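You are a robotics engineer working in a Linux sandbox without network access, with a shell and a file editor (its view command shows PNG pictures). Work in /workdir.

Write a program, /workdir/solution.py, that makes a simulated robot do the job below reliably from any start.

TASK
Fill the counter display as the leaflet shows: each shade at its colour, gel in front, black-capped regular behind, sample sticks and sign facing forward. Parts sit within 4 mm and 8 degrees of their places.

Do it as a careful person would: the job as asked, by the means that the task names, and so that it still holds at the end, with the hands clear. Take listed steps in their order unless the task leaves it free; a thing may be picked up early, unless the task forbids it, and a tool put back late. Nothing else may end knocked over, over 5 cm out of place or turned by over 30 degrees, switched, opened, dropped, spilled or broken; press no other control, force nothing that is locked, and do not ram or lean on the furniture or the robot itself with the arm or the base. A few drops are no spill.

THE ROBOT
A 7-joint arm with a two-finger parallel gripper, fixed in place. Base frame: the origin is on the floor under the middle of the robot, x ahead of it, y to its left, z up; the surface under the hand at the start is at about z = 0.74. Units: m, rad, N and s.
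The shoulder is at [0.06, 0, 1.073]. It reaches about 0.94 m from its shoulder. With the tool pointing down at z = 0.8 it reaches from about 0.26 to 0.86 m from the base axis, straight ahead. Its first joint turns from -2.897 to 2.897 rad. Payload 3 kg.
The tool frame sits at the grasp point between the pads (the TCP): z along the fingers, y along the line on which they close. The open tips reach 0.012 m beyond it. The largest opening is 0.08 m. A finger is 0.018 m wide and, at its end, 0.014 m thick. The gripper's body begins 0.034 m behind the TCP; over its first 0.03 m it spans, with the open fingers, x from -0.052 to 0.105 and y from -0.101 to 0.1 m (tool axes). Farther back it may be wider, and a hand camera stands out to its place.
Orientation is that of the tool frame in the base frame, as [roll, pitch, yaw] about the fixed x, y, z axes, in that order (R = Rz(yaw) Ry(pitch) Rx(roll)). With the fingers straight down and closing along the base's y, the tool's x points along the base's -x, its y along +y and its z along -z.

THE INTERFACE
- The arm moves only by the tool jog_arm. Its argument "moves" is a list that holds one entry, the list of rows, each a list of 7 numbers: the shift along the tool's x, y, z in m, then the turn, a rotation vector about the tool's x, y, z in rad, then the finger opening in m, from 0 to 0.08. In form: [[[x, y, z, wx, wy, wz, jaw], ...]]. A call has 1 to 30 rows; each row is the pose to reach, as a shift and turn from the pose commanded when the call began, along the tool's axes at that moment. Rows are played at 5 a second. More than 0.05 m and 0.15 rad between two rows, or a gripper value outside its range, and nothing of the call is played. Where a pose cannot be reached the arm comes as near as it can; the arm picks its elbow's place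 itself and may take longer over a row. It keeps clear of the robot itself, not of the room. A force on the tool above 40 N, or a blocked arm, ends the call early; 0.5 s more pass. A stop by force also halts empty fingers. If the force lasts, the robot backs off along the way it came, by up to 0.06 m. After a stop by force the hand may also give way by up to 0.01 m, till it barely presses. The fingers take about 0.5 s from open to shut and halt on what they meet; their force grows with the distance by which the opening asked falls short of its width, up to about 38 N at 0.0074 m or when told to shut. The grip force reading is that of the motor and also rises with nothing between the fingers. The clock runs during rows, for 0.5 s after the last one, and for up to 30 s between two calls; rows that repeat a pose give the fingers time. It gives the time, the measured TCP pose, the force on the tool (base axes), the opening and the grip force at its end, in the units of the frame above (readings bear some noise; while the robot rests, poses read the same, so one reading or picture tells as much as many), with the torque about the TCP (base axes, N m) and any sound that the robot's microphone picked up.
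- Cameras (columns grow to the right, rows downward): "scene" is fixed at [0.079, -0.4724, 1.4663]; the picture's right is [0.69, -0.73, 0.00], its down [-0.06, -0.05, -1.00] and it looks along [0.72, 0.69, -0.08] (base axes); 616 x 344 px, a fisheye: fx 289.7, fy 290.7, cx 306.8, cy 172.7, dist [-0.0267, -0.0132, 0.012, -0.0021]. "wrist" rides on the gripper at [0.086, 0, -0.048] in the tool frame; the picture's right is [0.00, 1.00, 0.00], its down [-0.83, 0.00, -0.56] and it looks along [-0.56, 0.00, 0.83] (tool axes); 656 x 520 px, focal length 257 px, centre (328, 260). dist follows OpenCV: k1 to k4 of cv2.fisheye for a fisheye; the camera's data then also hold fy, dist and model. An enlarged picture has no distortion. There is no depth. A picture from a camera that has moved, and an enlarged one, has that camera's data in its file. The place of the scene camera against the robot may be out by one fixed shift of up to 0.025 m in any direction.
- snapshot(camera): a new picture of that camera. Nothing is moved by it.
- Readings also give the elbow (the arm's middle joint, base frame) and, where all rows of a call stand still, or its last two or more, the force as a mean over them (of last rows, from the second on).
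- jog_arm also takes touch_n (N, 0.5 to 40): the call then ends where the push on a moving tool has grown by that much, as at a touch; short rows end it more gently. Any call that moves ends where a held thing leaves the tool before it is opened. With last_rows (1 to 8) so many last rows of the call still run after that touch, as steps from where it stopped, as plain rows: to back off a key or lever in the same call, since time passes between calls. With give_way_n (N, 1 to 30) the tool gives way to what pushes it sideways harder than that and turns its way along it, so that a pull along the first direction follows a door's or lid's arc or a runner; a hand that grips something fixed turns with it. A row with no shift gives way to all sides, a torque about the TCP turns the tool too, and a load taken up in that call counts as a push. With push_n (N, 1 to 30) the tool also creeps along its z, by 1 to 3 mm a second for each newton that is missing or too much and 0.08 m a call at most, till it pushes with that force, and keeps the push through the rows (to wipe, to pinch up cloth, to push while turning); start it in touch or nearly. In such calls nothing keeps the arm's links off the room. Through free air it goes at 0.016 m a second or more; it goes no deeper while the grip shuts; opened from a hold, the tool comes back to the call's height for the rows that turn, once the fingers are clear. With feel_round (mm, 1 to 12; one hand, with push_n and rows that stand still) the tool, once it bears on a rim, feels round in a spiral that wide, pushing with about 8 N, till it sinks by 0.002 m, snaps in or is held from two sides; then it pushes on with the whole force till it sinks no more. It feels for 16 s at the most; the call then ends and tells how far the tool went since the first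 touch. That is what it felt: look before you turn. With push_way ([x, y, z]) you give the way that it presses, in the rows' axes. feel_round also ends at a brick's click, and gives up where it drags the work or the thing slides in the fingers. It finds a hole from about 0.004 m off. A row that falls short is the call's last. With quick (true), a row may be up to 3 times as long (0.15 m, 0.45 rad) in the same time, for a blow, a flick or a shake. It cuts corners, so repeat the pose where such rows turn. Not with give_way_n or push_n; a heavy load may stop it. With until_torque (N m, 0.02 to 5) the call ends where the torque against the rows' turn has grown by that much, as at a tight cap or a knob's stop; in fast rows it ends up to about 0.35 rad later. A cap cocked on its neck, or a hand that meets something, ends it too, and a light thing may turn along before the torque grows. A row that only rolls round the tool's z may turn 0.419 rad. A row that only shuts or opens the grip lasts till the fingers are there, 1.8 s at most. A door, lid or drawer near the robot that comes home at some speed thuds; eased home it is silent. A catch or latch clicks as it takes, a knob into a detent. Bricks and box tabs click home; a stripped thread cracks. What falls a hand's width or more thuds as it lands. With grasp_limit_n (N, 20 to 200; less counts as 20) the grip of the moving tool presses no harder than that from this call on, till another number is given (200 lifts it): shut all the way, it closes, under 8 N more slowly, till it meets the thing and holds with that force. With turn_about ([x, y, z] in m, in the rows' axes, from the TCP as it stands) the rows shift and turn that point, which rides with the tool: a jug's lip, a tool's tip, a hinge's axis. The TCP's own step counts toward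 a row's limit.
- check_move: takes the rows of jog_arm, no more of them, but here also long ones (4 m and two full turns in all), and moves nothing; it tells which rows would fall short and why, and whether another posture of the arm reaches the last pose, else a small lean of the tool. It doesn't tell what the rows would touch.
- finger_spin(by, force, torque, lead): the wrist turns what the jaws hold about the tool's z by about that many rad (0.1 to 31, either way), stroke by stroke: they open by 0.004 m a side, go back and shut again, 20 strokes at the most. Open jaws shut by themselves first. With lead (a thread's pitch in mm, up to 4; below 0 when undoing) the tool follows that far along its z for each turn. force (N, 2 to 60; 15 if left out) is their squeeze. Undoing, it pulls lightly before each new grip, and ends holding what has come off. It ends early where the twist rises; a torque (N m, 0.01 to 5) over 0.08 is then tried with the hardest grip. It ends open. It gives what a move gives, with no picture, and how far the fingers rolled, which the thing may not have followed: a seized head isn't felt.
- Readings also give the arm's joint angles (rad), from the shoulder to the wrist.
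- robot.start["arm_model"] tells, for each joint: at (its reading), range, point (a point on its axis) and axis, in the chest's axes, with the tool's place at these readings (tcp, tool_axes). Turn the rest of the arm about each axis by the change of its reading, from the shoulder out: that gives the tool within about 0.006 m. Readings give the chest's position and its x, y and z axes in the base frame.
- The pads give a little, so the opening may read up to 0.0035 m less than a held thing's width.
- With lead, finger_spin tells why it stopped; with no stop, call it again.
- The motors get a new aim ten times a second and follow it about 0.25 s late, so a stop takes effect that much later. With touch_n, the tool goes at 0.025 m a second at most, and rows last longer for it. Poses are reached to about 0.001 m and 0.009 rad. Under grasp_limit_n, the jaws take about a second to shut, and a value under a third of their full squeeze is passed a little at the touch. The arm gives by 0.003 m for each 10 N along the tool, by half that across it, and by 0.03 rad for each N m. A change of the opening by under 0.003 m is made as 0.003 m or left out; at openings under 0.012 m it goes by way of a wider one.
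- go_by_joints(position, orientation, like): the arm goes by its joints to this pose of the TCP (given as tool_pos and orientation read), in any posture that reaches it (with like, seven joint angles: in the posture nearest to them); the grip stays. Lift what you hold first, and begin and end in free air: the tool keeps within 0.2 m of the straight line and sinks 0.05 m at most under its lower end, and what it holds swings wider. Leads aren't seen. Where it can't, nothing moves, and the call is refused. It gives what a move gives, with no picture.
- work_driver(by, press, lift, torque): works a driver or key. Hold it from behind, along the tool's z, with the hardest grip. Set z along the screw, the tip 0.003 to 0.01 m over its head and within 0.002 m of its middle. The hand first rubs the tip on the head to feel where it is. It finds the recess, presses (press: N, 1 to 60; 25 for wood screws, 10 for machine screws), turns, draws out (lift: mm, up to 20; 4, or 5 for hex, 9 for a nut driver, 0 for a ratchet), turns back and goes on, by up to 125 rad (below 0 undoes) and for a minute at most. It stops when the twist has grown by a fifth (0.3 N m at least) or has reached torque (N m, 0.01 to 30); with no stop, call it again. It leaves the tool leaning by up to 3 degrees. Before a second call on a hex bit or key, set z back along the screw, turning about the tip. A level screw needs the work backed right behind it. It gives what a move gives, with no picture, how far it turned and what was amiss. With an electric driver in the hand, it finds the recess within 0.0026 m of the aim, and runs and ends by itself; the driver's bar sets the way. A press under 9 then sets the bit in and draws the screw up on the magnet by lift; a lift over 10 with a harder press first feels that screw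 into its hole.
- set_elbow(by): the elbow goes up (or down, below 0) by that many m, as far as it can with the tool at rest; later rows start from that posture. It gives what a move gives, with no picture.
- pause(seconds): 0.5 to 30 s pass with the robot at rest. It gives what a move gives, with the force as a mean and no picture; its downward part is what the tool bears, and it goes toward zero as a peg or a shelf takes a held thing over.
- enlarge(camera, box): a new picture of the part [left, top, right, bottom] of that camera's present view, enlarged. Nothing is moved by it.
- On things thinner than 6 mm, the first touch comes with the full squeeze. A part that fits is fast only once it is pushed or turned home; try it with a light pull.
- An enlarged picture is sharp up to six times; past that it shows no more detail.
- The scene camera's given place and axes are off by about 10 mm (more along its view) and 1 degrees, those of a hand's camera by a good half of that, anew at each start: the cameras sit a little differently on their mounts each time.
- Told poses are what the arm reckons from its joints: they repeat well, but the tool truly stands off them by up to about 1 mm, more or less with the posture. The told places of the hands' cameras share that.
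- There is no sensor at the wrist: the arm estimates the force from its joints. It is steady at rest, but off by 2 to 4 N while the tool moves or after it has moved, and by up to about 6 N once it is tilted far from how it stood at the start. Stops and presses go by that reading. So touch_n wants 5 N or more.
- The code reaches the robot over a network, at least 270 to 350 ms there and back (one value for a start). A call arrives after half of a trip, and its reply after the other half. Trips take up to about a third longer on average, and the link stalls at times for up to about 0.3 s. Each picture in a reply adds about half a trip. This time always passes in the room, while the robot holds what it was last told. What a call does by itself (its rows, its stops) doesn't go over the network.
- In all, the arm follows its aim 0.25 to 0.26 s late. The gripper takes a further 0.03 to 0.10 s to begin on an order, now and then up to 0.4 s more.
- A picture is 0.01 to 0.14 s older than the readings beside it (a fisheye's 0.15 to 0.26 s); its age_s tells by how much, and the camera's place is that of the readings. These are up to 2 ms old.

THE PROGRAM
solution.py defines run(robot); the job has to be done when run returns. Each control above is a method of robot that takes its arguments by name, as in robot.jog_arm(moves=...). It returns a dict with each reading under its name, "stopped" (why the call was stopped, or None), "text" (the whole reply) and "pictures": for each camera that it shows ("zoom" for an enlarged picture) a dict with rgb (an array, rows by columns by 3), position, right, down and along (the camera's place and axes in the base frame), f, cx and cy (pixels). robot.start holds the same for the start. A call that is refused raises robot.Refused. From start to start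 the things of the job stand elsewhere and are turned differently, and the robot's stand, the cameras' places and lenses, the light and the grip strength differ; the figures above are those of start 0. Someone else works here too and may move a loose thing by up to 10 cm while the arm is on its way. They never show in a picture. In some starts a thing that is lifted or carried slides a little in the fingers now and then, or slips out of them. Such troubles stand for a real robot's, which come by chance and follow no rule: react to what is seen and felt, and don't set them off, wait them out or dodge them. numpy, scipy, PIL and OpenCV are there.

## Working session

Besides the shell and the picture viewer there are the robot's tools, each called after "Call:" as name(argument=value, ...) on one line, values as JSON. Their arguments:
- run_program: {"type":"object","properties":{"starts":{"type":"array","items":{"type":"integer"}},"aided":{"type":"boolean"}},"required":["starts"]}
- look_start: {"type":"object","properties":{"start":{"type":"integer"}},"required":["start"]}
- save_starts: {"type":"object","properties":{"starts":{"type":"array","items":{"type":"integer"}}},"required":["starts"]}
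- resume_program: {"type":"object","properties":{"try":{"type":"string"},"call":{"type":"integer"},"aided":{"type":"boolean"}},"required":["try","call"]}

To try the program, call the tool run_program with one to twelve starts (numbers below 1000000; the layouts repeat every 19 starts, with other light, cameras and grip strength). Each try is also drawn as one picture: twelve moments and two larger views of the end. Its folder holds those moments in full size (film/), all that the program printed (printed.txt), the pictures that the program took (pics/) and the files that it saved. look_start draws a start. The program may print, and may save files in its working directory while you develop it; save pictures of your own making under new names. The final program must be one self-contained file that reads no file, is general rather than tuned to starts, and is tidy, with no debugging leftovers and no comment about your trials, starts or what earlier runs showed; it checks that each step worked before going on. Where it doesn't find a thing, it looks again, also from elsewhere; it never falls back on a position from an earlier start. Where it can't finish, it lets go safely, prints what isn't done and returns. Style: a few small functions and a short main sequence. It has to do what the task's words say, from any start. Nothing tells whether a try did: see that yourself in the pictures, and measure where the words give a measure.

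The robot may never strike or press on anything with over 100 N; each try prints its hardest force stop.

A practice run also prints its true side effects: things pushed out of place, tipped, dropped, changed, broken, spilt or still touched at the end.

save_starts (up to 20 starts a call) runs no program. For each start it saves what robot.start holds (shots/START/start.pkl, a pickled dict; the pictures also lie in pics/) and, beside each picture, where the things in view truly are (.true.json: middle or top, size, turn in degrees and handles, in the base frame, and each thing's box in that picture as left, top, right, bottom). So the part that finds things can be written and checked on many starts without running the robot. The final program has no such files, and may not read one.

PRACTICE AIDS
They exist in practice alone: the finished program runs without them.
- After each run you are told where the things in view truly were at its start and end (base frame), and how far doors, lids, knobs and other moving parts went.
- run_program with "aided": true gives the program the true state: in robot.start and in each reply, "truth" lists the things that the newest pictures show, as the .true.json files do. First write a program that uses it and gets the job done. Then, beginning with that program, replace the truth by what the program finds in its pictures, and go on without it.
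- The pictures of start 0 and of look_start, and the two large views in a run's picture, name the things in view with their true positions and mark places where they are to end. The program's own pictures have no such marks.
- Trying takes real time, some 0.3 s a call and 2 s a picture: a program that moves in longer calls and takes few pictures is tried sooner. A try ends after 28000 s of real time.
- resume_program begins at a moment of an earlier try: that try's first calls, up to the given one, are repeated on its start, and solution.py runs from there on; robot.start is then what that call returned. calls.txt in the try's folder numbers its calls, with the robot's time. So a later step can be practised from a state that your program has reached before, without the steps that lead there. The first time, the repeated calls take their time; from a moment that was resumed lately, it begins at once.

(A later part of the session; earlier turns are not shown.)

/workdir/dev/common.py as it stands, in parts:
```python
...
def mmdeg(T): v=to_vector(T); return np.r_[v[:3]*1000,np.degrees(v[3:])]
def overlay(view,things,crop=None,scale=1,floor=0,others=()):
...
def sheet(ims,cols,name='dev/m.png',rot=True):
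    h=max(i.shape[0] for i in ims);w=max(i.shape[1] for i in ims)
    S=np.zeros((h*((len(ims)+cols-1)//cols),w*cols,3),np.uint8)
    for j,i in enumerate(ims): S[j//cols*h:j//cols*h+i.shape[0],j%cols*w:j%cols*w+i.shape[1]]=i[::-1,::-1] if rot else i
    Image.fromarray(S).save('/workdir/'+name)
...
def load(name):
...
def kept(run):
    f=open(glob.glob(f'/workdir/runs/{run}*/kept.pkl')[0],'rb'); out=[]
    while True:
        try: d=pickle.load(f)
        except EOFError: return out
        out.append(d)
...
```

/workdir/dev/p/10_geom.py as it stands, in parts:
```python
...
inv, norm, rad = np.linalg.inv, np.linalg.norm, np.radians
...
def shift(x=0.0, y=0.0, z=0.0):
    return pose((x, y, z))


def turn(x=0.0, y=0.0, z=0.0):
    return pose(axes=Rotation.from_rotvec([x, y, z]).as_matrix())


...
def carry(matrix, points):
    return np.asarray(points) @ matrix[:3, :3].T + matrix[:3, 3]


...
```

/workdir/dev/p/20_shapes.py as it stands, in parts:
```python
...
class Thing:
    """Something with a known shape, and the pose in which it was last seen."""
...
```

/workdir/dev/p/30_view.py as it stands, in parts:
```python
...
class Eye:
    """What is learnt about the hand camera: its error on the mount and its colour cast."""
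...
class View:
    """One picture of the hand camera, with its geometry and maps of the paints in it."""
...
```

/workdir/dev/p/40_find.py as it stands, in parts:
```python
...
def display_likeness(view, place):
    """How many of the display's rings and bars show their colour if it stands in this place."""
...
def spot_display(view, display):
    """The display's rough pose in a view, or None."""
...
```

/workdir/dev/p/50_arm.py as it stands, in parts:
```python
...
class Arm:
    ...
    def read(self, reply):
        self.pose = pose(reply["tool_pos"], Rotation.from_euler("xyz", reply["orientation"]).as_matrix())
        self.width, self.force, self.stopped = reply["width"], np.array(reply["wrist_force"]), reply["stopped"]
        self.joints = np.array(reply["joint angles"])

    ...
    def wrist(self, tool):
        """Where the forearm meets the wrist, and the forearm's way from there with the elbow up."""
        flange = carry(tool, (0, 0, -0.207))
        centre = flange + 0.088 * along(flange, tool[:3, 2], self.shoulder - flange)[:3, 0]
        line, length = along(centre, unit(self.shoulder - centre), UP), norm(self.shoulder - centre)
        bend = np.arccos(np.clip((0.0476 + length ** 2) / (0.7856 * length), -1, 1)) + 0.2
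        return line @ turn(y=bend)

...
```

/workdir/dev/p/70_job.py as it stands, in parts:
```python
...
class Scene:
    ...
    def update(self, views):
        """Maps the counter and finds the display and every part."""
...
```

```bash
cd /workdir/dev; cat p/70_job.py
```

```text
# ---------------------------------------------------------------- the job

# Places of the hand over the board, with heading and tilt: to calibrate the camera, and to see the counter.
CALIBRATION = [((0, 0, 0.25), 1.4, 0), ((0, 0, 0.25), -1.4, 0), ((0, -0.06, 0.22), 0, 0.5)]
FRONT = ((0, -0.08, 0.3), 0, 0.2)
SURVEY = [FRONT, ((-0.22, -0.13, 0.27), 0, 0), ((-0.29, 0.02, 0.27), 0.2, 0),
          ((0.22, -0.13, 0.27), 0, 0), ((0.27, -0.02, 0.27), -0.4, 0.1)]
FARTHER = [((0.3, -0.18, 0.27), -1.3, 0), ((0.05, -0.17, 0.25), 0, -0.3), ((-0.3, -0.15, 0.27), 1.3, 0),
           ((-0.1, 0.1, 0.3), 1.4, 0), ((0.05, 0.05, 0.3), -1.2, 0.2)]
# Offsets along and across the row at which a foot is tried on its hole, in units of the hole's play.
TRIES = [(0, 0), (0, -1), (0, 1), (0, 0), (1, -2), (-1, 2), (0, 0), (-1, -1), (1, 1), (0, 0), (0, -3), (0, 3),
         (0, 0), (0, -5), (0, 5), (0, 0), (2, 0), (-2, 0), (0, 0), (0, -4), (0, 4), (0, 0), (0, -2), (0, 2)]
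YAWS = np.arange(24) * np.pi / 12
HOVER = 0.05


class Scene:
    """What is known of the counter, the display and the parts."""

    def __init__(self):
        self.display, self.counter = Thing("display"), None
        self.parts = [Thing("sign")] + [Thing(kind, shade) for kind in ("stick", "regular", "gel") for shade in SHADES]

    def others(self, *leave_out):
        return [thing for thing in [self.display] + self.parts if thing.pose is not None and thing not in leave_out]

    def relief(self, *leave_out):
        return Relief(self.counter, self.others(*leave_out))

    def seat(self, part):
        y, rim, depth = ROWS[part.kind]
        return self.display.pose @ shift(COLUMN.get(part.shade, 0) * MM, y * MM, (rim - depth) * MM)

    def calibrate(self, views):
        """Learns the camera's true place on the hand, and its colour cast, from the display."""
        display, eye = self.display, views[0].eye
        eye.gain = colour_cast(views, display)
        for view in views:
            view.develop()
        display.pose, share = fit(views, display, display.pose, (10, 10, 6, 0.1, 0.1, 2),
                                  reaches=(10, 8, 6, 4, 3, 2, 1, 1), calibrate=True)
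        #D note('display', mmdeg(display.pose), share, 'eye', mmdeg(eye.error)); keep('cal', views, [display])
        return share > 0.6

    def check_display(self, views):
        """Tells whether the views show the display where it was, and refines its pose."""
        place, share = fit(views, self.display, self.display.pose, (1.5, 1.5, 0.7, 0.2, 0.2, 0.4),
                           self.others(self.display), reaches=(3, 2, 1, 1))
        #D note('  display', share, mmdeg(inv(self.display.pose) @ place)[:3])
        if share > 0.4:
            self.display.pose = place
        return share > 0.4

    def check_seat(self, views, part):
        """Notes whether the views show the part home in its hole; gives the pose in which they show it there."""
        seat = self.seat(part)
        place, share = refit(views, part, seat, self.counter, self.others(part))
        off = carry(inv(seat) @ place, part.middle) - part.middle
        part.seated = share > 0.42 and norm(off) < 5.5 * MM and lean_of(place) < rad(7)
        #D if part.seated or share > 0.3: note('  seat', part.name, part.seated, share, off * 1000, mmdeg(inv(seat) @ place)[3:])
        return place if part.seated or share > 0.6 else None

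    def update(self, views):
        """Maps the counter and finds the display and every part."""
        display = self.display
        if not self.check_display(views):
            display.pose = next((place for view in views if (place := spot_display(view, display)) is not None), display.pose)
            self.check_display(views)
        self.counter = Counter(self.counter.frame if self.counter else display.pose, views)
        for part in self.parts:
            place = self.check_seat(views, part) if part.tried else None
            if place is None:
                place, match = find(views, part, self.counter, self.others(part))
                #D if match < 0.62 or lean_of(place) > 0.2 or (part.pose is not None and not alike(part.pose, place, 0.005, 4)): note('  found', part.name, match, None if place is None else mmdeg(inv(self.counter.frame) @ place))
                place = place if match > 0.5 else None
            part.pose = place
        #D keep('survey', views, self.others())

    def spots(self, part, shoulder, avoid=()):
        """Free, level places on the counter or the board within easy reach, each with a cost."""
        counter = self.counter
        edges = cv2.morphologyEx(counter.board, cv2.MORPH_GRADIENT, disc(CELL)) > 0
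        taken = np.vstack([counter.grid[(self.relief(part).heights + counter.cloth > 0.012) | edges][::5], *avoid])
        found = []
        for x, y in itertools.product(np.arange(-0.32, 0.41, 0.04), np.arange(-0.24, 0.01, 0.04)):
            place = counter.frame @ shift(x, y)
            room, reach = norm(taken[:, :2] - place[:2, 3], axis=1).min(), norm(place[:2, 3] - shoulder[:2])
            if room > 0.055:
                found.append((raised(place, counter.floor(place[:3, 3]) - place[2, 3]),
                              20 * max(0.11 - room, 0) + 10 * max(abs(reach - 0.54) - 0.04, 0)))
        return sorted(found, key=lambda pair: pair[1])[:8]


class Hand:
    """Taking, carrying and placing one part at a time."""

    def __init__(self, arm, scene):
        self.arm, self.scene = arm, scene
        self.part = self.grip = self.origin = None  # what is held, its pose in the tool's frame, and where it was
        self.blocked = []  # tool poses at which the hand met something

    def way(self, start, end, part=None, grip=None):
        hand = hand_points(0.034 if part else round(max(self.arm.width, self.arm.jaw), 3))
        if part:
            hand = np.vstack([hand, carry(grip, crust(*zip(part.points.min(0) / MM, part.points.max(0) / MM)))])
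        return route(self.arm, self.scene.relief(part), start, end, hand, 0.012 if part else 0.016)

    def travel(self, target):
        corners = self.way(self.arm.aim, target, self.part, self.grip) if self.scene.counter else [target]
        self.arm.go(*corners, step=0.03 if self.part else 0.04, rest=2)

    def holding(self):
        return self.part is not None and self.arm.width > (1.5 if self.part.kind == "sign" else 7) * MM

    def bring(self, place, **options):
        """Moves the held part to a pose; gives how high above it the foot ends."""
        self.arm.move(place @ inv(self.grip), **options)
        if not self.holding():
            raise Trouble(f"the {self.part.name} slipped out")
        return (self.arm.pose @ self.grip - place)[2, 3]

    def take(self, part, grasp):
        """Picks a part up after a last look; tells whether it was still near enough for this grasp."""
        arm, scene = self.arm, self.scene
        self.travel(raised(part.pose @ grasp.tool, HOVER))
        view = arm.look(carry(part.pose, part.points), 0.02)
        place, share = refit([view], part, part.pose, scene.counter, scene.others(part))
        if share < 0.6 and not upright(part):  # it may have rolled
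            rolled = refit([view], part, climb([view], part, part.pose), scene.counter, scene.others(part))
            place, share = max((place, share), rolled, key=lambda pair: pair[1])
        #D note('  look', share, mmdeg(inv(part.pose) @ place)); keep('look', [view], [part], place=place)
        if share < 0.45:
            raise Trouble(f"the {part.name} is not where it was")
        moved, part.pose = np.abs(spine(part, place) - spine(part, part.pose)).max(), place
        if moved > 6 * MM:
            return False
        tool, arm.jaw = place @ grasp.tool, grasp.width + GAP_TO_TAKE
        arm.go(raised(tool, HOVER - 5 * MM), rest=3)
        if not arm.move(tool, step=0.005, touch_n=9):
            self.blocked.append(tool)
            #D note('  blocked', mmdeg(inv(tool) @ arm.pose), arm.force, arm.stopped[:30])
            raise Trouble(f"the hand met something on its way to the {part.name}")
        arm.grip(0)
        #D note('  grip', arm.width * 1000, arm.force, arm.joints)
        if abs(arm.width - grasp.width + MM) > min(4 * MM, 0.5 * grasp.width):
            raise Trouble(f"the fingers missed the {part.name}")
        self.part, self.grip, self.origin = part, inv(grasp.hold), place
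        return True

    def corner(self):
        """The x of the held sign's end that is under the camera."""
        return 0.12 * np.sign(self.grip[0, 0])

    def measure(self, *also):
        """Fits the held part in a new view that also shows these points."""
        part = self.part
        shown = [(self.corner(), 0, z) for z in (0, part.length)] if part.kind == "sign" else part.points
        view = self.arm.look(np.vstack([carry(self.arm.pose @ self.grip, shown), *also]), 0.008)
        best = view.tool @ self.grip, 0.4
        for pitch in (0, 8, -8, 18, -18):
            if best[1] < 0.65:
                found = fit([view], part, view.tool @ turn(y=rad(pitch)) @ self.grip, (3, 0.5, 3, 0.4, 4, 0.4),
                            pivot=view.tool, reaches=(10, 6, 4, 3, 2, 1, 1))
                best = max(best, (found[0], found[1] - 0.1 * bool(pitch)), key=lambda pair: pair[1])
        #D note('  held', best[1], mmdeg(inv(view.tool) @ best[0] @ inv(self.grip)))
        part.pose, self.grip = best[0], inv(view.tool) @ best[0]
        #D keep('held', [view], [part, self.scene.display])
        return view

    def release(self):
        self.part.pose, self.part, self.blocked = self.arm.pose @ self.grip, None, []
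        self.arm.grip(max(self.arm.width + GAP_TO_LEAVE + MM, 0.014))
        self.arm.go(raised(self.arm.aim, HOVER), step=0.02, rest=2)

    def set_down(self, goal):
        self.travel(raised(goal, 0.02) @ inv(self.grip))
        self.measure()
        self.bring(raised(goal, 0.008), step=0.01)
        short = self.bring(raised(goal, -0.01), step=1.5 * MM, touch_n=6)
        #D note('  set down', short * 1000 - 10)
        self.release()

    def tipped(self, mouth, outward, depth, tilt):
        """The held sign's pose with its near corner down in the slot and its far corner up."""
        side = np.sign(self.corner())
        return (raised(mouth, -depth * MM) @ shift(self.corner() + side * outward * MM)
                @ turn(y=side * rad(tilt)) @ shift(-self.corner()))

    def enter(self, mouth):
        """Tries the held part's foot on a hole and lowers it to the bottom; tells whether it got there."""
        sign, depth = self.part.kind == "sign", ROWS[self.part.kind][2] * MM
        first = self.tipped(mouth, -5, 0, 4) if sign else mouth
        self.bring(raised(first, 4 * MM), step=0.01, rest=2)
        short = self.bring(raised(first, -3 * MM), step=MM, rest=2, pressing=True)
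        #D note('  try end', mmdeg(inv(first) @ self.arm.pose @ self.grip), self.arm.force)
        if short > 1.5 * MM:
            return False
        if not sign:
            short = self.bring(raised(mouth, -depth - 5 * MM), step=MM, touch_n=7)
            #D note('  bottom', mmdeg(inv(mouth) @ self.arm.pose @ self.grip), self.arm.force)
            return short < 9 * MM
        # With the near corner against the end of the slot, the far corner clears the other end.
        for stage in ((-5, 12, 4), (3, 12, 4), (3, 16, 0.5), (0, 17, 0)):
            short = self.bring(self.tipped(mouth, *stage), step=MM, angle=0.006, touch_n=14, pressing=True)
            #D note('  stage', stage, mmdeg(inv(self.tipped(mouth, *stage)) @ self.arm.pose @ self.grip), self.arm.force, self.arm.stopped and 'STOP')
            if short > 4 * MM:
                return False
        # Left leaning forward in its slot, the sign leaves more room at the racks behind it.
        self.bring(raised(mouth, -depth) @ turn(x=rad(1.8)), step=MM, pressing=True)
        return True

    def slot_in(self, goal, in_display=True):
        """Puts the held part into a hole, looking again and shifting a little while it won't go in."""
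        part, display = self.part, self.scene.display
        mouth = inv(display.pose) @ raised(goal, ROWS[part.kind][2] * MM)
        play, hover = (1.0 if part.bottle else 0.35) * MM, 0.04 if part.kind == "stick" else 0.014
        above = self.tipped(mouth, -5, hover / -MM, 4) if part.kind == "sign" else raised(mouth, hover)
        self.travel(display.pose @ above @ inv(self.grip))
        for k, (x, y) in enumerate(TRIES):
            if not (x or y) or part.kind == "sign":
                self.bring(display.pose @ above, step=0.01, rest=2)
                beside = mouth[:3, 3] + [(-0.06, -0.03, 0), (0.06, -0.03, 0)]
                view = self.measure(*carry(display.pose, beside[:2 * (part.kind != "sign")]))
                if in_display and not self.scene.check_display([view]):
                    raise Trouble("the display is not where it was")
            if self.enter(display.pose @ shift(x * play, y * play) @ mouth):
                return self.release()
            lowest = carry(self.arm.aim @ self.grip, part.points)[:, 2].min()
            self.arm.move(raised(self.arm.aim, (display.pose @ mouth)[2, 3] + 7 * MM - lowest), step=0.004)
        raise Trouble(f"the {part.name} does not go in")

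    def insert(self, goal):
        part, scene = self.part, self.scene
        part.tried = True
        self.slot_in(goal)
        if part.kind == "sign":
            self.travel(hand_at(scene.display.pose, *FRONT))
        view = self.arm.look(carry(scene.seat(part), part.points))
        part.pose = scene.check_seat([view], part)
        #D keep('seat', [view], [part])

    def let_go(self):
        """Puts back what is still held, or at least lowers it onto what is under it, and clears the hand."""
        with contextlib.suppress(Trouble):
            if self.holding() and (self.part.bottle or lean_of(self.origin) > 0.5):
                self.set_down(self.origin)
            elif self.holding():
                self.slot_in(along(self.origin[:3, 3], UP, self.origin[:3, 0]), in_display=False)
        if self.holding():
            self.arm.move(raised(self.arm.aim, COUNTER_Z - self.arm.aim[2, 3]), step=0.004, touch_n=6)
        if self.part:
            self.part.pose, self.part = None, None
        if self.arm.jaw == 0:
            self.arm.grip(self.arm.width + GAP_TO_TAKE)
        self.arm.rise(0.24)


class Job:
    """Looks, and decides what to move where."""

    def __init__(self, robot):
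        self.arm, self.scene = Arm(robot), Scene()
        self.hand = Hand(self.arm, self.scene)

    def views_from(self, stops):
        scene, views = self.scene, []
        for stop in stops:
            with contextlib.suppress(Trouble):
                self.hand.travel(hand_at(scene.counter.frame if scene.counter else scene.display.pose, *stop))
            if self.arm.jaw < 0.08:
                self.arm.grip(0.08)
            views.append(self.arm.look())
        return views

    def get_bearings(self):
        """Swings round until the display is in view, calibrates the camera on it and finds the parts."""
        arm, scene = self.arm, self.scene
        azimuth = np.arctan2(*arm.pose[1::-1, 3])
        for swing in (None, 0, -0.5, 0.5, -1, 1, -1.5, 1.5):
            if swing is not None:
                arm.move(hand_at(turn(z=azimuth + swing - np.pi / 2), (0, 0.44, COUNTER_Z + 0.34)))
            scene.display.pose = spot_display(arm.look(), scene.display)
            if scene.display.pose is not None:
                views = self.views_from(CALIBRATION + SURVEY)
                if scene.calibrate(views):
                    scene.update(views)
                    return True
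        return False

    def search(self, part):
        """Surveys the counter anew, and from more sides if that does not show the part."""
        views = []
        for stops in (SURVEY, FARTHER):
            self.unwind()
            views += self.views_from(stops)
            self.scene.update(views)
            if part.pose is not None:
                return

    def unwind(self):
        self.arm.unwind(hand_at(self.scene.counter.frame, (0, -0.08, 0.36)))

    def moves(self, part, avoid=()):
        """The moves that would bring a part on, the most direct first: grasps, goals and how to finish.

        With points to avoid, a standing part is only set aside.
        """
        scene, hand = self.scene, self.hand
        spots, ahead = scene.spots(part, self.arm.shoulder, avoid), scene.display.pose[:3, 1]

        def seats(grasp):
            goals = [scene.seat(part) @ turn(z=yaw) for yaw in (YAWS if part.bottle else [0])]
            return [(goal, part.bottle * (1 + (goal @ grasp.hold)[:3, 0] @ ahead)) for goal in goals]

        def standing(_):
            return [(spot @ turn(z=yaw), cost) for spot, cost in spots for yaw in YAWS[::2]]

        def lying(_):
            """With the top end to the arm's left, from where it is easily stood up."""
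            axis, middle = part.pose[:3, 2], carry(part.pose, part.middle)
            centred = shift(-middle[0], -middle[1], -carry(part.pose, part.points)[:, 2].min()) @ part.pose
            return [(shift(*spot[:3, 3]) @ turn(z=np.arctan2(*spot[1::-1, 3]) + rad(100) - np.arctan2(*axis[1::-1])) @ centred, cost)
                    for spot, cost in spots]

        if upright(part):
            return [(standing_grasps(part), *((standing, hand.set_down) if len(avoid) else (seats, hand.insert)))]
        return [(lying_grasps(part, True), *((standing, hand.set_down) if part.bottle else (seats, hand.insert))),
                (lying_grasps(part, False), lying, hand.set_down)]

    def choose(self, part, grasps, goals, ignored=()):
        """The best grasp and goal that the arm can follow, or None."""
        arm, hand, shunned = self.arm, self.hand, [] if ignored else list(self.hand.blocked)
        for grasp, goal in itertools.islice(plans(arm, self.scene.relief(part, *ignored), part, grasps, goals, shunned), 12):
            take, leave = part.pose @ grasp.tool, goal @ grasp.hold
            there = hand.way(arm.aim, raised(take, HOVER)) + [take]
            if arm.reaches(*there, *hand.way(take, raised(leave, 0.03), part, inv(grasp.hold)), leave):
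                return grasp, goal
            shunned.append(leave if arm.reaches(*there) else take)
        return None

    def advance(self, part, avoid=()):
        """Makes one move with a part; tells whether there was room for one."""
        self.unwind()
        for grasps, goals, finish in self.moves(part, avoid):
            plan = self.choose(part, grasps, goals)
            if plan:
                if self.hand.take(part, plan[0]):
                    finish(plan[1])
                return True
        return False

    def make_room(self, part):
        """Sets aside a loose bottle that is in the way of the part's next move."""
        loose = [other for other in self.scene.others(part) if other.bottle and not other.seated]
        for grasps, goals, _ in self.moves(part):
            plan = self.choose(part, grasps, goals, loose)
            if plan:
                swept = self.arm.points(part.pose @ plan[0].tool, hand_points(plan[0].width + GAP_TO_TAKE))
                swept = swept[swept[:, 2] < swept[:, 2].min() + 0.1]
                loose.sort(key=lambda other: norm(swept[:, None] - spine(other, other.pose), axis=2).min())
                #D note('make room', [other.name for other in loose[:3]])
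                return any(self.advance(other, swept) for other in loose[:3])
        return False

    def fill(self, part):
        """Gets one part into its place, by as many moves as that takes."""
        unsure = False
        for _ in range(10):
            try:
                if unsure or part.pose is None:
                    self.search(part)
                unsure = False
                if part.seated or part.pose is None or not (self.advance(part) or self.make_room(part)):
                    #D if not part.seated: note('GIVE UP', part.name)
                    return
            except (Trouble, self.arm.robot.Refused) as trouble:
                print(f"{part.name}: {trouble}")
                #D note('TROUBLE', str(trouble)[:150]); keep('trouble', [self.arm.look()], [])
                self.hand.let_go()
                unsure = True

    def review(self):
        """Looks the display over from the front and both sides; gives the parts that are not home."""
        self.unwind()
        self.scene.update(self.views_from(SURVEY[1::2] + [FRONT]))
        return [part for part in self.scene.parts if not part.seated]


def run(robot):
    job = Job(robot)
    left = job.scene.parts
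    if job.get_bearings():
        for _ in range(3):
            for part in left:
                job.fill(part)
            left = job.review()
            if not left:
                break
    print("Not done: " + ", ".join(part.name for part in left) if left else "The display is filled.")
```

```bash
cd /workdir; cat > dev/t20.py <<'E'
from common import *
import cv2
pos=np.array([0.434,-0.4932,1.4492]); R=np.array([[0.1986,-0.9801,0],[-0.4941,-0.1001,-0.8636],[0.8464,0.1715,-0.5042]]).T
K=np.array([[289.7,0,306.8],[0,290.7,172.7],[0,0,1]]); D=np.array([-0.0267,-0.0132,0.012,-0.0021])
F=shift(0.625,-0.09,0.74)@turn(z=-np.pi/2)
for p in [(52,220),(600,170),(1045,213)]:
    u=cv2.fisheye.undistortPoints(np.array([[p]],float)/2,K,D)[0,0]; d=R@np.r_[u,1]
    o=carry(inv(F),pos); dl=inv(F)[:3,:3]@d
    print(p,[ (o+dl*(y-o[1])/dl[1]).round(3) for y in (0.05,0.1,0.15,0.2)])
E
cd dev; python t20.py; cat brief.sh; ls ../runs; cat t16.py; cat ed.py; cat build.sh
```

```text
(52, 220) [array([-0.21,  0.05,  0.64]), array([-0.33,  0.1 ,  0.63]), array([-0.46,  0.15,  0.61]), array([-0.59,  0.2 ,  0.6 ])]
(600, 170) [array([0.35, 0.05, 0.65]), array([0.34, 0.1 , 0.64]), array([0.33, 0.15, 0.63]), array([0.31, 0.2 , 0.62])]
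(1045, 213) [array([0.56, 0.05, 0.66]), array([0.59, 0.1 , 0.65]), array([0.62, 0.15, 0.64]), array([0.65, 0.2 , 0.63])]
#!/bin/bash
# brief.sh run... : the unusual lines of a log
for r in "$@"; do for d in /workdir/runs/$r*/; do echo "== $(basename $d) tries $(grep -c 'try end' $d/log.txt) takes $(grep -c '  grip' $d/log.txt) $(tail -1 $d/log.txt | cut -c1-40)"
grep "TROUBLE\|GIVE\|  !\|blocked\|make room\|seat .* False\|STOP" $d/log.txt | grep -v "arm was stopped" | cut -c1-${W:-120} | head -${N:-14}; done; done
002_start1
003_start15
004_start5
005_start11
006_start0
006_start12
006_start13
006_start14
006_start17
006_start18
006_start2
006_start3
006_start6
006_start7
006_start8
006_start9
007_start9
008_start9
009_start15
010_start14
010_start15
010_start9
011_start14
011_start9
012_start20
012_start21
012_start22
012_start23
012_start24
012_start25
exec(open('/workdir/dev/common.py').read())
# t16 run:call[:view] ...
ims=[]
for a in sys.argv[3:]:
    r,c,*k=a.split(':')
    for d in kept(r):
        if str(d['call'])==c:
            V,th=unpack(d); v=V[int(k[0]) if k else 0]
            if 'place' in d: th[0].pose=d['place']
            ims.append(overlay(v,[t for t in th if t.pose is not None] if len(th)<3 else [],scale=float(sys.argv[2])))
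sheet(ims,int(sys.argv[1]))
def sub(path,a,b):
    p='/workdir/dev/p/'+path; s=open(p).read(); assert s.count(a)>=1,(path,a); open(p,'w').write(s.replace(a,b))
#!/bin/bash
# build.sh dev|final [extra files appended after the parts]; lines with "#D " are dev-only
cd /workdir; mode=$1; shift
if [ $mode = dev ]; then cat dev/p/*.py dev/x_log.py "$@" | sed 's/#D //' > solution.py
else cat dev/p/*.py | grep -v '#D ' > solution.py; fi
python3 -c "import ast;ast.parse(open('solution.py').read())"; wc -l solution.py
```

```bash
cd /workdir; cat runs/012_start23/log.txt | cut -c1-170 | head -90
```

```text
[17] display [ 645.55 -188.43  746.04    0.04   -0.07  -90.79] 0.13 eye [  4.29   3.57 -12.43  -0.03  -0.25  -0.33]
[35] display [ 644.51 -184.65  736.37    0.05    0.01  -91.36] 0.15 eye [ 2.15 -2.26 -9.83  0.59  0.04  0.44]
[53] display [ 644.23 -172.16  738.5     0.03   -0.03  -91.72] 0.11 eye [ -0.32  -4.62 -12.32   0.6    0.38   1.01]
[71] display [ 625.28 -186.61  740.65   -0.05    0.02  -91.18] 0.83 eye [ 2.95 -5.18  9.94  0.52 -0.14  0.15]
[71]   display 0.83 [-0.01 -0.05 -0.03]
[71]   found purple regular 0.51 [ 199.33 -127.09   18.9    88.83   -0.02    0.09]
[71]   found orange gel 0.56 [ 330.8  -177.36   -0.4     0.02    0.01   -0.  ]
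[71]   found yellow gel 0.62 [-204.96  -64.43    7.97   -0.01   -0.01   -0.  ]
[72] unwind [ 0.08  0.77 -1.21  1.38  0.78  1.38 -0.66]
[73]    to [ 0.08  0.77 -1.21  1.38  0.78  1.38 -0.66] [ -49.15 -281.45    0.33    1.15   -5.7    24.5 ]
[73] sign 0.00 take (75 153 134 h90 t1>-1) leave (75 67 170 h90 t0>-171)
[75]   ! jog_arm stopped in row 20: the arm was blocked (hand on something outside); the commanded pose is now the measured one []
[75] TROUBLE the arm was stopped (stopped in row 20: the arm was blocked (hand on something outside); the commanded pose is now the measured one)
[87]   display 0.76 [ 0.05  0.01 -0.1 ]
[87]   found purple regular 0.62 [ 199.29 -126.75   18.78   90.45   -0.26   -0.08]
[87]   found orange gel 0.62 [ 331.2  -177.22   -0.41    0.03    0.02   -0.  ]
[87]   found yellow gel 0.62 [-204.92  -64.52    7.97   -0.01   -0.01   -0.  ]
[88] unwind [ 0.08  0.75 -1.17  1.37  0.74  1.37 -0.65]
[89]    to [-0.4  -0.1   0.03  2.11  0.01  1.13 -0.35] [ 0.26 -0.41 -0.03 -0.1  -0.    0.11]
[89] sign 0.00 take (75 151 134 h90 t2>1) leave (75 68 170 h90 t0>-173)
[92]   look 0.94 [ 0.5  -2.59  0.14 -1.47 -0.25  0.06]
[95]   grip 3.00 [-2.7  0.7  3.5] [-0.43  0.92  0.12  1.18 -0.12  1.05 -1.85]
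[98]   held 0.68 [-1.2   0.33 -0.42 -0.21 -0.11 -0.41]
[98]   display 0.92 [-0.24  0.31 -0.6 ]
[100]   try end [-0.08  0.09  0.52 -0.12 -0.18  0.02] [-1.6 -0.5  7.9]
[103]   held 0.74 [-0.55  0.22 -0.52 -0.05  0.47 -0.36]
[103]   display 0.93 [-0.12 -0.16 -0.16]
[105]   try end [ 0.94  1.51  0.85  0.31 -0.36 -0.11] [-1.9  1.7  8.1]
[108]   held 0.62 [ 0.98  0.24  0.04 -0.75  7.74 -0.11]
[108]   display 0.93 [ 0.1  -0.29  0.08]
[110]   try end [ 0.01  0.64  4.52 -0.27 -0.22  0.01] [-1.4  1.1 13.6]
[113]   held 0.46 [ 0.52  0.17 -0.39 -0.4   2.09 -0.17]
[113]   display 0.87 [-0.13  0.13  0.17]
[115]   try end [ 0.17  1.22  4.83  0.28 -0.21  0.01] [-4.  -0.3 15.2]
[118]   held 0.44 [ 1.1  -0.03 -0.81 -0.34 -1.12 -0.04]
[118]   display 0.85 [-0.09  0.31 -0.12]
[120]   try end [ 0.01  1.63  5.41  0.11 -0.14  0.18] [-3.9  2.8 19.9]
[123]   held 0.40 [ 0.67  0.03 -0.86 -0.23  0.89 -0.24]
[123]   display 0.85 [ 0.16 -0.14  0.06]
[125]   try end [ 0.95  1.43  5.25 -0.05 -0.53 -0.12] [-4.5  0.6 22.7]
[128]   held 0.41 [-0.88  0.4  -0.3  -0.2  16.42  0.15]
[128]   display 0.84 [-0.09 -0.08  0.17]
[130]   try end [-0.8   0.83  5.76  0.17  0.65 -0.08] [-4.3 -2.7 23.2]
[133]   held 0.43 [ 1.53  0.03 -0.33 -0.53  1.31  0.07]
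[133]   display 0.77 [0.04 0.05 0.23]
[135]   try end [0.24 0.81 3.69 0.15 0.26 0.09] [-3.3 -0.4 12. ]
[138]   held 0.40 [ 0.  0.  0. -0.  0. -0.]
[138]   display 0.79 [0.17 0.07 0.08]
[140]   try end [0.75 0.89 3.46 0.04 0.18 0.15] [-2.7  1.2 13.2]
[143]   held 0.40 [ 0.  0. -0.  0. -0.  0.]
[143]   display 0.79 [ 0.04  0.08 -0.24]
[145]   try end [0.08 0.61 3.86 0.16 0.36 0.08] [-2.5 -0.2 12.5]
[148]   held 0.40 [ 0.  0.  0. -0.  0.  0.]
[148]   display 0.78 [-0.01 -0.04  0.09]
[150]   try end [ 0.25  0.97  3.71  0.19  0.31 -0.32] [-3.1 -1.8 11.6]
[153]   held 0.40 [ 0. -0.  0. -0.  0. -0.]
[153]   display 0.78 [ 0.05  0.07 -0.02]
[155]   try end [0.35 0.67 3.46 0.05 0.2  0.15] [-1.6  0.4 13.2]
[158]   held 0.40 [ 0.  0.  0.  0.  0. -0.]
[158]   display 0.78 [-0.19  0.07  0.02]
[160]   try end [0.37 0.9  3.17 0.29 0.08 0.16] [-3.4  0.3 12.6]
[163]   held 0.40 [ 0.  0. -0.  0.  0. -0.]
[163]   display 0.78 [0.03 0.12 0.11]
[165]   try end [-0.11  0.6   3.16  0.03  0.3  -0.19] [-3.8  1.2 11.3]
[168]   held 0.40 [ 0. -0.  0. -0.  0. -0.]
[168]   display 0.78 [ 0.15 -0.06 -0.04]
[170]   try end [-0.28  0.81  2.92  0.08  0.47 -0.21] [-3.  -0.7 11.7]
[173]   held 0.40 [ 0. -0.  0. -0.  0. -0.]
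[173]   display 0.79 [-0.1  -0.04 -0.15]
[175]   try end [0.46 0.56 2.96 0.23 0.31 0.18] [-4.1 -0.2 11.1]
[178]   held 0.40 [-0. -0.  0. -0.  0.  0.]
[178]   display 0.78 [ 0.2   0.24 -0.03]
[180]   try end [0.22 1.3  2.95 0.24 0.36 0.06] [-3.4 -1.5 12.4]
[183]   held 0.40 [ 0. -0.  0. -0.  0.  0.]
[183]   display 0.79 [-0.25 -0.37  0.19]
[185]   try end [-0.07  0.37  2.72  0.14  0.19  0.25] [-2.2 -0.2 10.8]
[188]   held 0.40 [-0.  0.  0.  0.  0. -0.]
[188]   display 0.78 [-0.01  0.11 -0.04]
[190]   try end [0.43 0.4  2.76 0.   0.31 0.13] [-2.1  1.  10.8]
[193]   held 0.40 [ 0.  0.  0.  0. -0.  0.]
[193]   display 0.78 [-0.24  0.05  0.12]
[195]   try end [-0.12  0.55  2.4  -0.06  0.3  -0.42] [-1.9 -0.5 10.6]
[198]   held 0.40 [ 0. -0.  0.  0.  0.  0.]
[198]   display 0.78 [ 0.26 -0.12 -0.1 ]
[200]   try end [0.21 0.87 2.66 0.19 0.47 0.08] [-1.5  0.2 11.8]
[203]   held 0.40 [ 0.  0.  0.  0. -0.  0.]
[203]   display 0.78 [ 0.08  0.17 -0.09]
[205]   try end [ 0.06  1.08  2.76  0.03  0.42 -0.26] [-1.7  0.5 10.7]
[208]   held 0.40 [0. 0. 0. 0. 0. 0.]
[208]   display 0.78 [ 0.06  0.03 -0.05]
```

```bash
cd /workdir; sed -n 70,76p runs/012_start23/calls.txt | cut -c1-260; cd dev; python t16.py 3 1 012_start23:98 012_start23:103 012_start23:108
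```

```text
70 149.4 s jog_arm
71 149.9 s snapshot
72 168.1 s jog_arm
73 169.1 s check_move
74 175.0 s jog_arm
75 175.4 s snapshot
76 177.0 s jog_arm
```

View /workdir/dev/m.png

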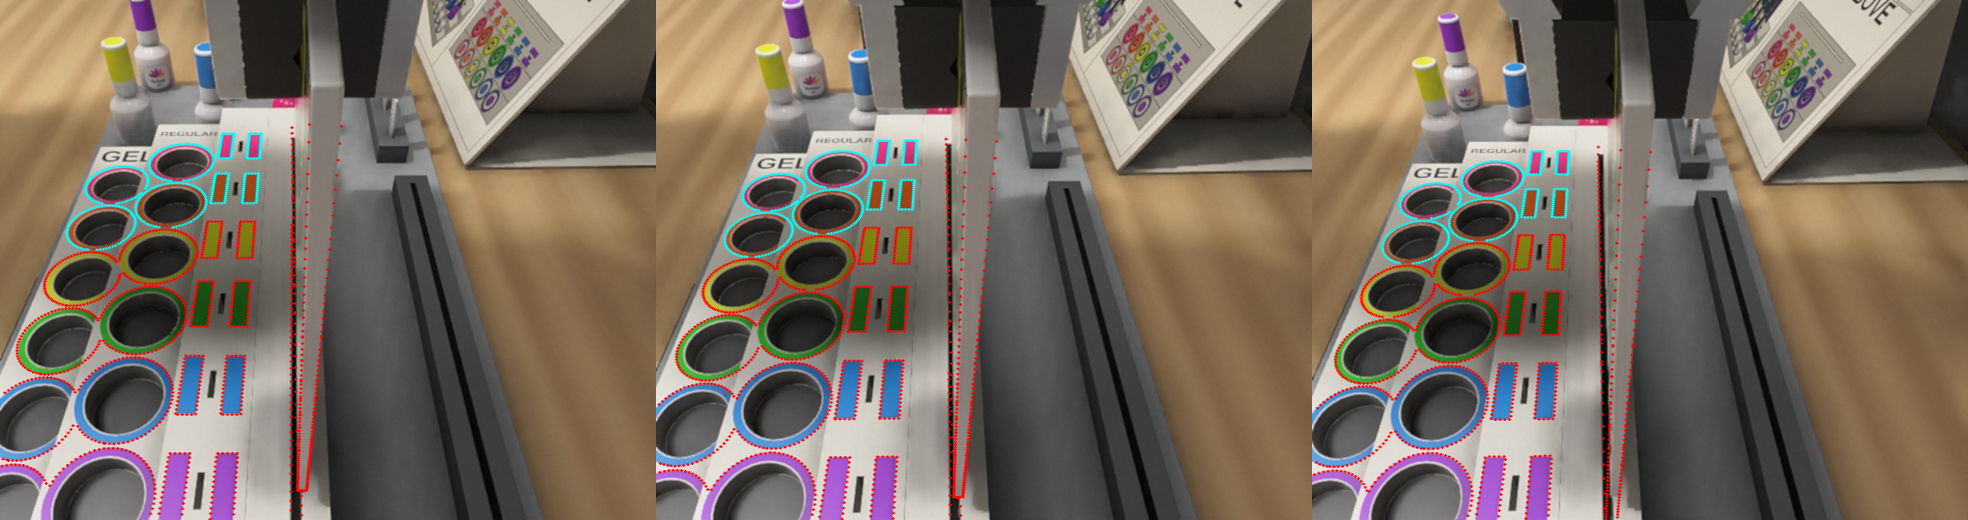

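```bash
cd /workdir; grep -H -B1 -A0 "slipped" runs/0{09,10,11,12}*/log.txt | cut -c1-260 | grep -v '^--'; cat dev/t18.py; tail -22 runs/011_start9/printed.txt | cut -c1-200
```

```text
exec(open('/workdir/dev/common.py').read())
for r in sys.argv[1:]:
    K=kept(r); F=[d for d in K if d['tag']=='survey'][0]['things'][0][2]
    for d in K:
        if d['tag']=='trouble':
            V,_=unpack(d); T=inv(F)@V[0].tool; print(r,d['call'],mmdeg(T)[:3],'heading',np.degrees(np.arctan2(-T[1,1],-T[0,1])),'z',T[:3,2])
yellow stick: the arm was stopped (stopped in row 25: the held thing left the tool; the commanded pose is now the measured one)
orange gel: the arm was stopped (stopped in row 5: the held thing left the tool; the commanded pose is now the measured one)
green gel: the green gel is not where it was
Not done: yellow stick
```

```bash
cd /workdir; grep -n -A8 "TROUBLE the yellow stick" runs/011_start9/log.txt | cut -c1-200; ls runs/011_start9 runs/011_start9/film; python - <<'E'
import json,glob
f=sorted(glob.glob('/workdir/shots/*/pics/*wrist.true.json'))
for g in f:
    for t in json.load(open(g)) if isinstance(json.load(open(g)),list) else json.load(open(g)).get('things',[]):
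        if 'stick' in t['name'] : print(t); raise SystemExit
E
```

```text
runs/011_start9:
calls.txt
film
film.png
kept.pkl
log.txt
pics
printed.txt
solution.py

runs/011_start9/film:
00_0s.png
01_51s.png
02_89s.png
03_148s.png
04_211s.png
05_311s.png
06_431s.png
07_598s.png
08_782s.png
09_963s.png
10_1131s.png
11_1296s.png
{'name': 'pink sample stick', 'centre': [0.803, 0.353, 0.798], 'size': [0.012, 0.004, 0.1], 'yaw': -45.0, 'tilt': 2, 'foot_top_z': [0.748, 0.848], 'box': [279, 367, 290, 406]}
```

```bash
cd /workdir; grep -H -B2 "left the tool" runs/0{09,10,11,12}*/log.txt | grep -v TROUBLE | cut -c1-190 | grep -v '^--'; cd dev; python t18.py 009_start15 010_start15 010_start9 011_start9 012_start22
```

```text
runs/010_start15/log.txt-[256]   look 0.86 [ 0.18 -1.51 -0.04  0.01  0.04  0.  ]
runs/010_start15/log.txt-[259]   grip 17.50 [ 2.4 -1.8  0. ] [ 2.56 -0.88 -2.29  1.87 -1.04  0.73  0.84]
runs/010_start15/log.txt:[260]   ! jog_arm stopped in row 4: the held thing left the tool; the commanded pose is now the measured one []
runs/010_start9/log.txt-[121]   look 0.85 [ 0.55 -0.48  0.17  0.06  0.09 -0.  ]
runs/010_start9/log.txt-[124]   grip 17.50 [ 0.   1.9 -0.8] [ 2.56 -1.31 -1.93  1.5  -0.79  1.53 -2.15]
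runs/010_start9/log.txt:[125]   ! jog_arm stopped in row 4: the held thing left the tool; the commanded pose is now the measured one []
runs/011_start9/log.txt-[72]   look 0.91 [ 0.28 -0.07  0.02  1.33 -0.06  0.  ]
runs/011_start9/log.txt-[75]   grip 12.20 [-0.4  0.8  0.3] [-0.48  0.94 -0.02  1.31  0.27  0.63 -0.68]
runs/011_start9/log.txt:[76]   ! jog_arm stopped in row 25: the held thing left the tool; the commanded pose is now the measured one []
runs/011_start9/log.txt-[324]   look 0.95 [-0.26 -0.68  0.01  0.03 -0.08  0.  ]
runs/011_start9/log.txt-[327]   grip 17.80 [ 0.3  1.3 -0.7] [-1.09  0.84  0.58  1.66 -0.39  0.83 -1.69]
runs/011_start9/log.txt:[328]   ! jog_arm stopped in row 5: the held thing left the tool; the commanded pose is now the measured one []
runs/012_start22/log.txt-[386]   look 0.96 [-0.66 -1.4   0.49 -1.04  0.36 -0.07]
runs/012_start22/log.txt-[389]   grip 17.50 [ 1.6 -2.5  0.3] [ 1.44  1.15  0.06  1.06 -0.58  1.47 -0.64]
runs/012_start22/log.txt:[390]   ! jog_arm stopped in row 5: the held thing left the tool; the commanded pose is now the measured one []
011_start9 77 [-22.55   0.49 188.24] heading -0.09201268234811119 z [ 0.    0.26 -0.97]
011_start9 329 [268.84   1.37 166.04] heading 75.18501230254523 z [-0.14  0.04 -0.99]
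011_start9 393 [ 341.91 -185.12   68.79] heading 53.40264199404764 z [ 0.64 -0.47 -0.61]
012_start22 391 [-392.23  -56.51  139.82] heading 88.88106599253693 z [ 0.66 -0.01 -0.75]
```

```bash
cd /workdir; ls runs/012_start23/pics | head -12; cat > dev/t21.py <<'E'
exec(open('/workdir/dev/common.py').read())
def loadpic(f):
    p=json.load(open(f[:-4]+'.json')); p['rgb']=np.array(Image.open(f).convert('RGB')); return p
K=[d for d in kept('012_start23') if d['tag']=='cal']
true=K[-1]['things'][0][2]
fs=sorted(glob.glob('/workdir/runs/012_start23/pics/*wrist.png'))[:12]
ims=[]
for f in fs:
    p=loadpic(f); eye=Eye.__new__(Eye); eye.__dict__.update(K[0]['eye']); eye.error=np.eye(4); eye.gain=np.ones(3,np.float32)
    v=View(eye,p,0.08); D=Thing('display'); D.pose=spot_display(v,D)
    print(f[-14:], None if D.pose is None else (mmdeg(inv(true)@D.pose), display_likeness(v,D.pose)), display_likeness(v,true))
    if len(ims)<2: ims.append(overlay(v,[D] if D.pose is not None else [],scale=1.4))
sheet(ims,2)
E
cd dev; python t21.py
```

```text
000_scene.json
000_scene.png
000_wrist.json
000_wrist.png
001_wrist.json
001_wrist.png
003_wrist.json
003_wrist.png
007_wrist.json
007_wrist.png
010_wrist.json
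010_wrist.png
/000_wrist.png (array([ 1.16, 16.68,  3.06,  0.11,  0.02,  0.13]), np.float32(12.191828)) 5.645292
/001_wrist.png (array([ 1.06, 17.94,  2.2 ,  0.11,  0.02,  0.07]), np.float32(10.899082)) 6.2672524
/003_wrist.png (array([-0.71,  2.72, 11.19,  0.02,  0.33,  0.17]), np.float32(23.04774)) 8.346699
/007_wrist.png (array([ 1.71, -2.47, 11.29,  0.04, -0.28,  0.22]), np.float32(22.20707)) 10.65363
/010_wrist.png (array([ 3.02, -4.91, 10.1 ,  0.13, -0.05,  0.18]), np.float32(23.997095)) 6.5780783
/012_wrist.png (array([ 2.55, -0.74, 11.53,  0.12,  0.02,  0.2 ]), np.float32(23.274668)) 3.28838
/015_wrist.png (array([ 3.43,  2.72, 11.18,  0.09, -0.13, -0.02]), np.float32(20.012)) 2.1738997
/017_wrist.png (array([ 2.97,  2.49, 10.22,  0.11,  0.04,  0.1 ]), np.float32(10.368588)) 1.2908275
/020_wrist.png (array([ 0.95,  1.18, 11.85,  0.15,  0.16,  0.32]), np.float32(20.84467)) 1.8924333
/022_wrist.png (array([ 1.93, -1.8 , 10.54,  0.15, -0.02,  0.24]), np.float32(9.35)) 3.6093955
/025_wrist.png (array([ 3.01, 14.83,  1.01,  0.05,  0.02,  0.33]), np.float32(11.205339)) 4.150296
/028_wrist.png (array([-0.91,  2.62, 11.3 ,  0.01,  0.33,  0.18]), np.float32(22.770678)) 8.449832
```

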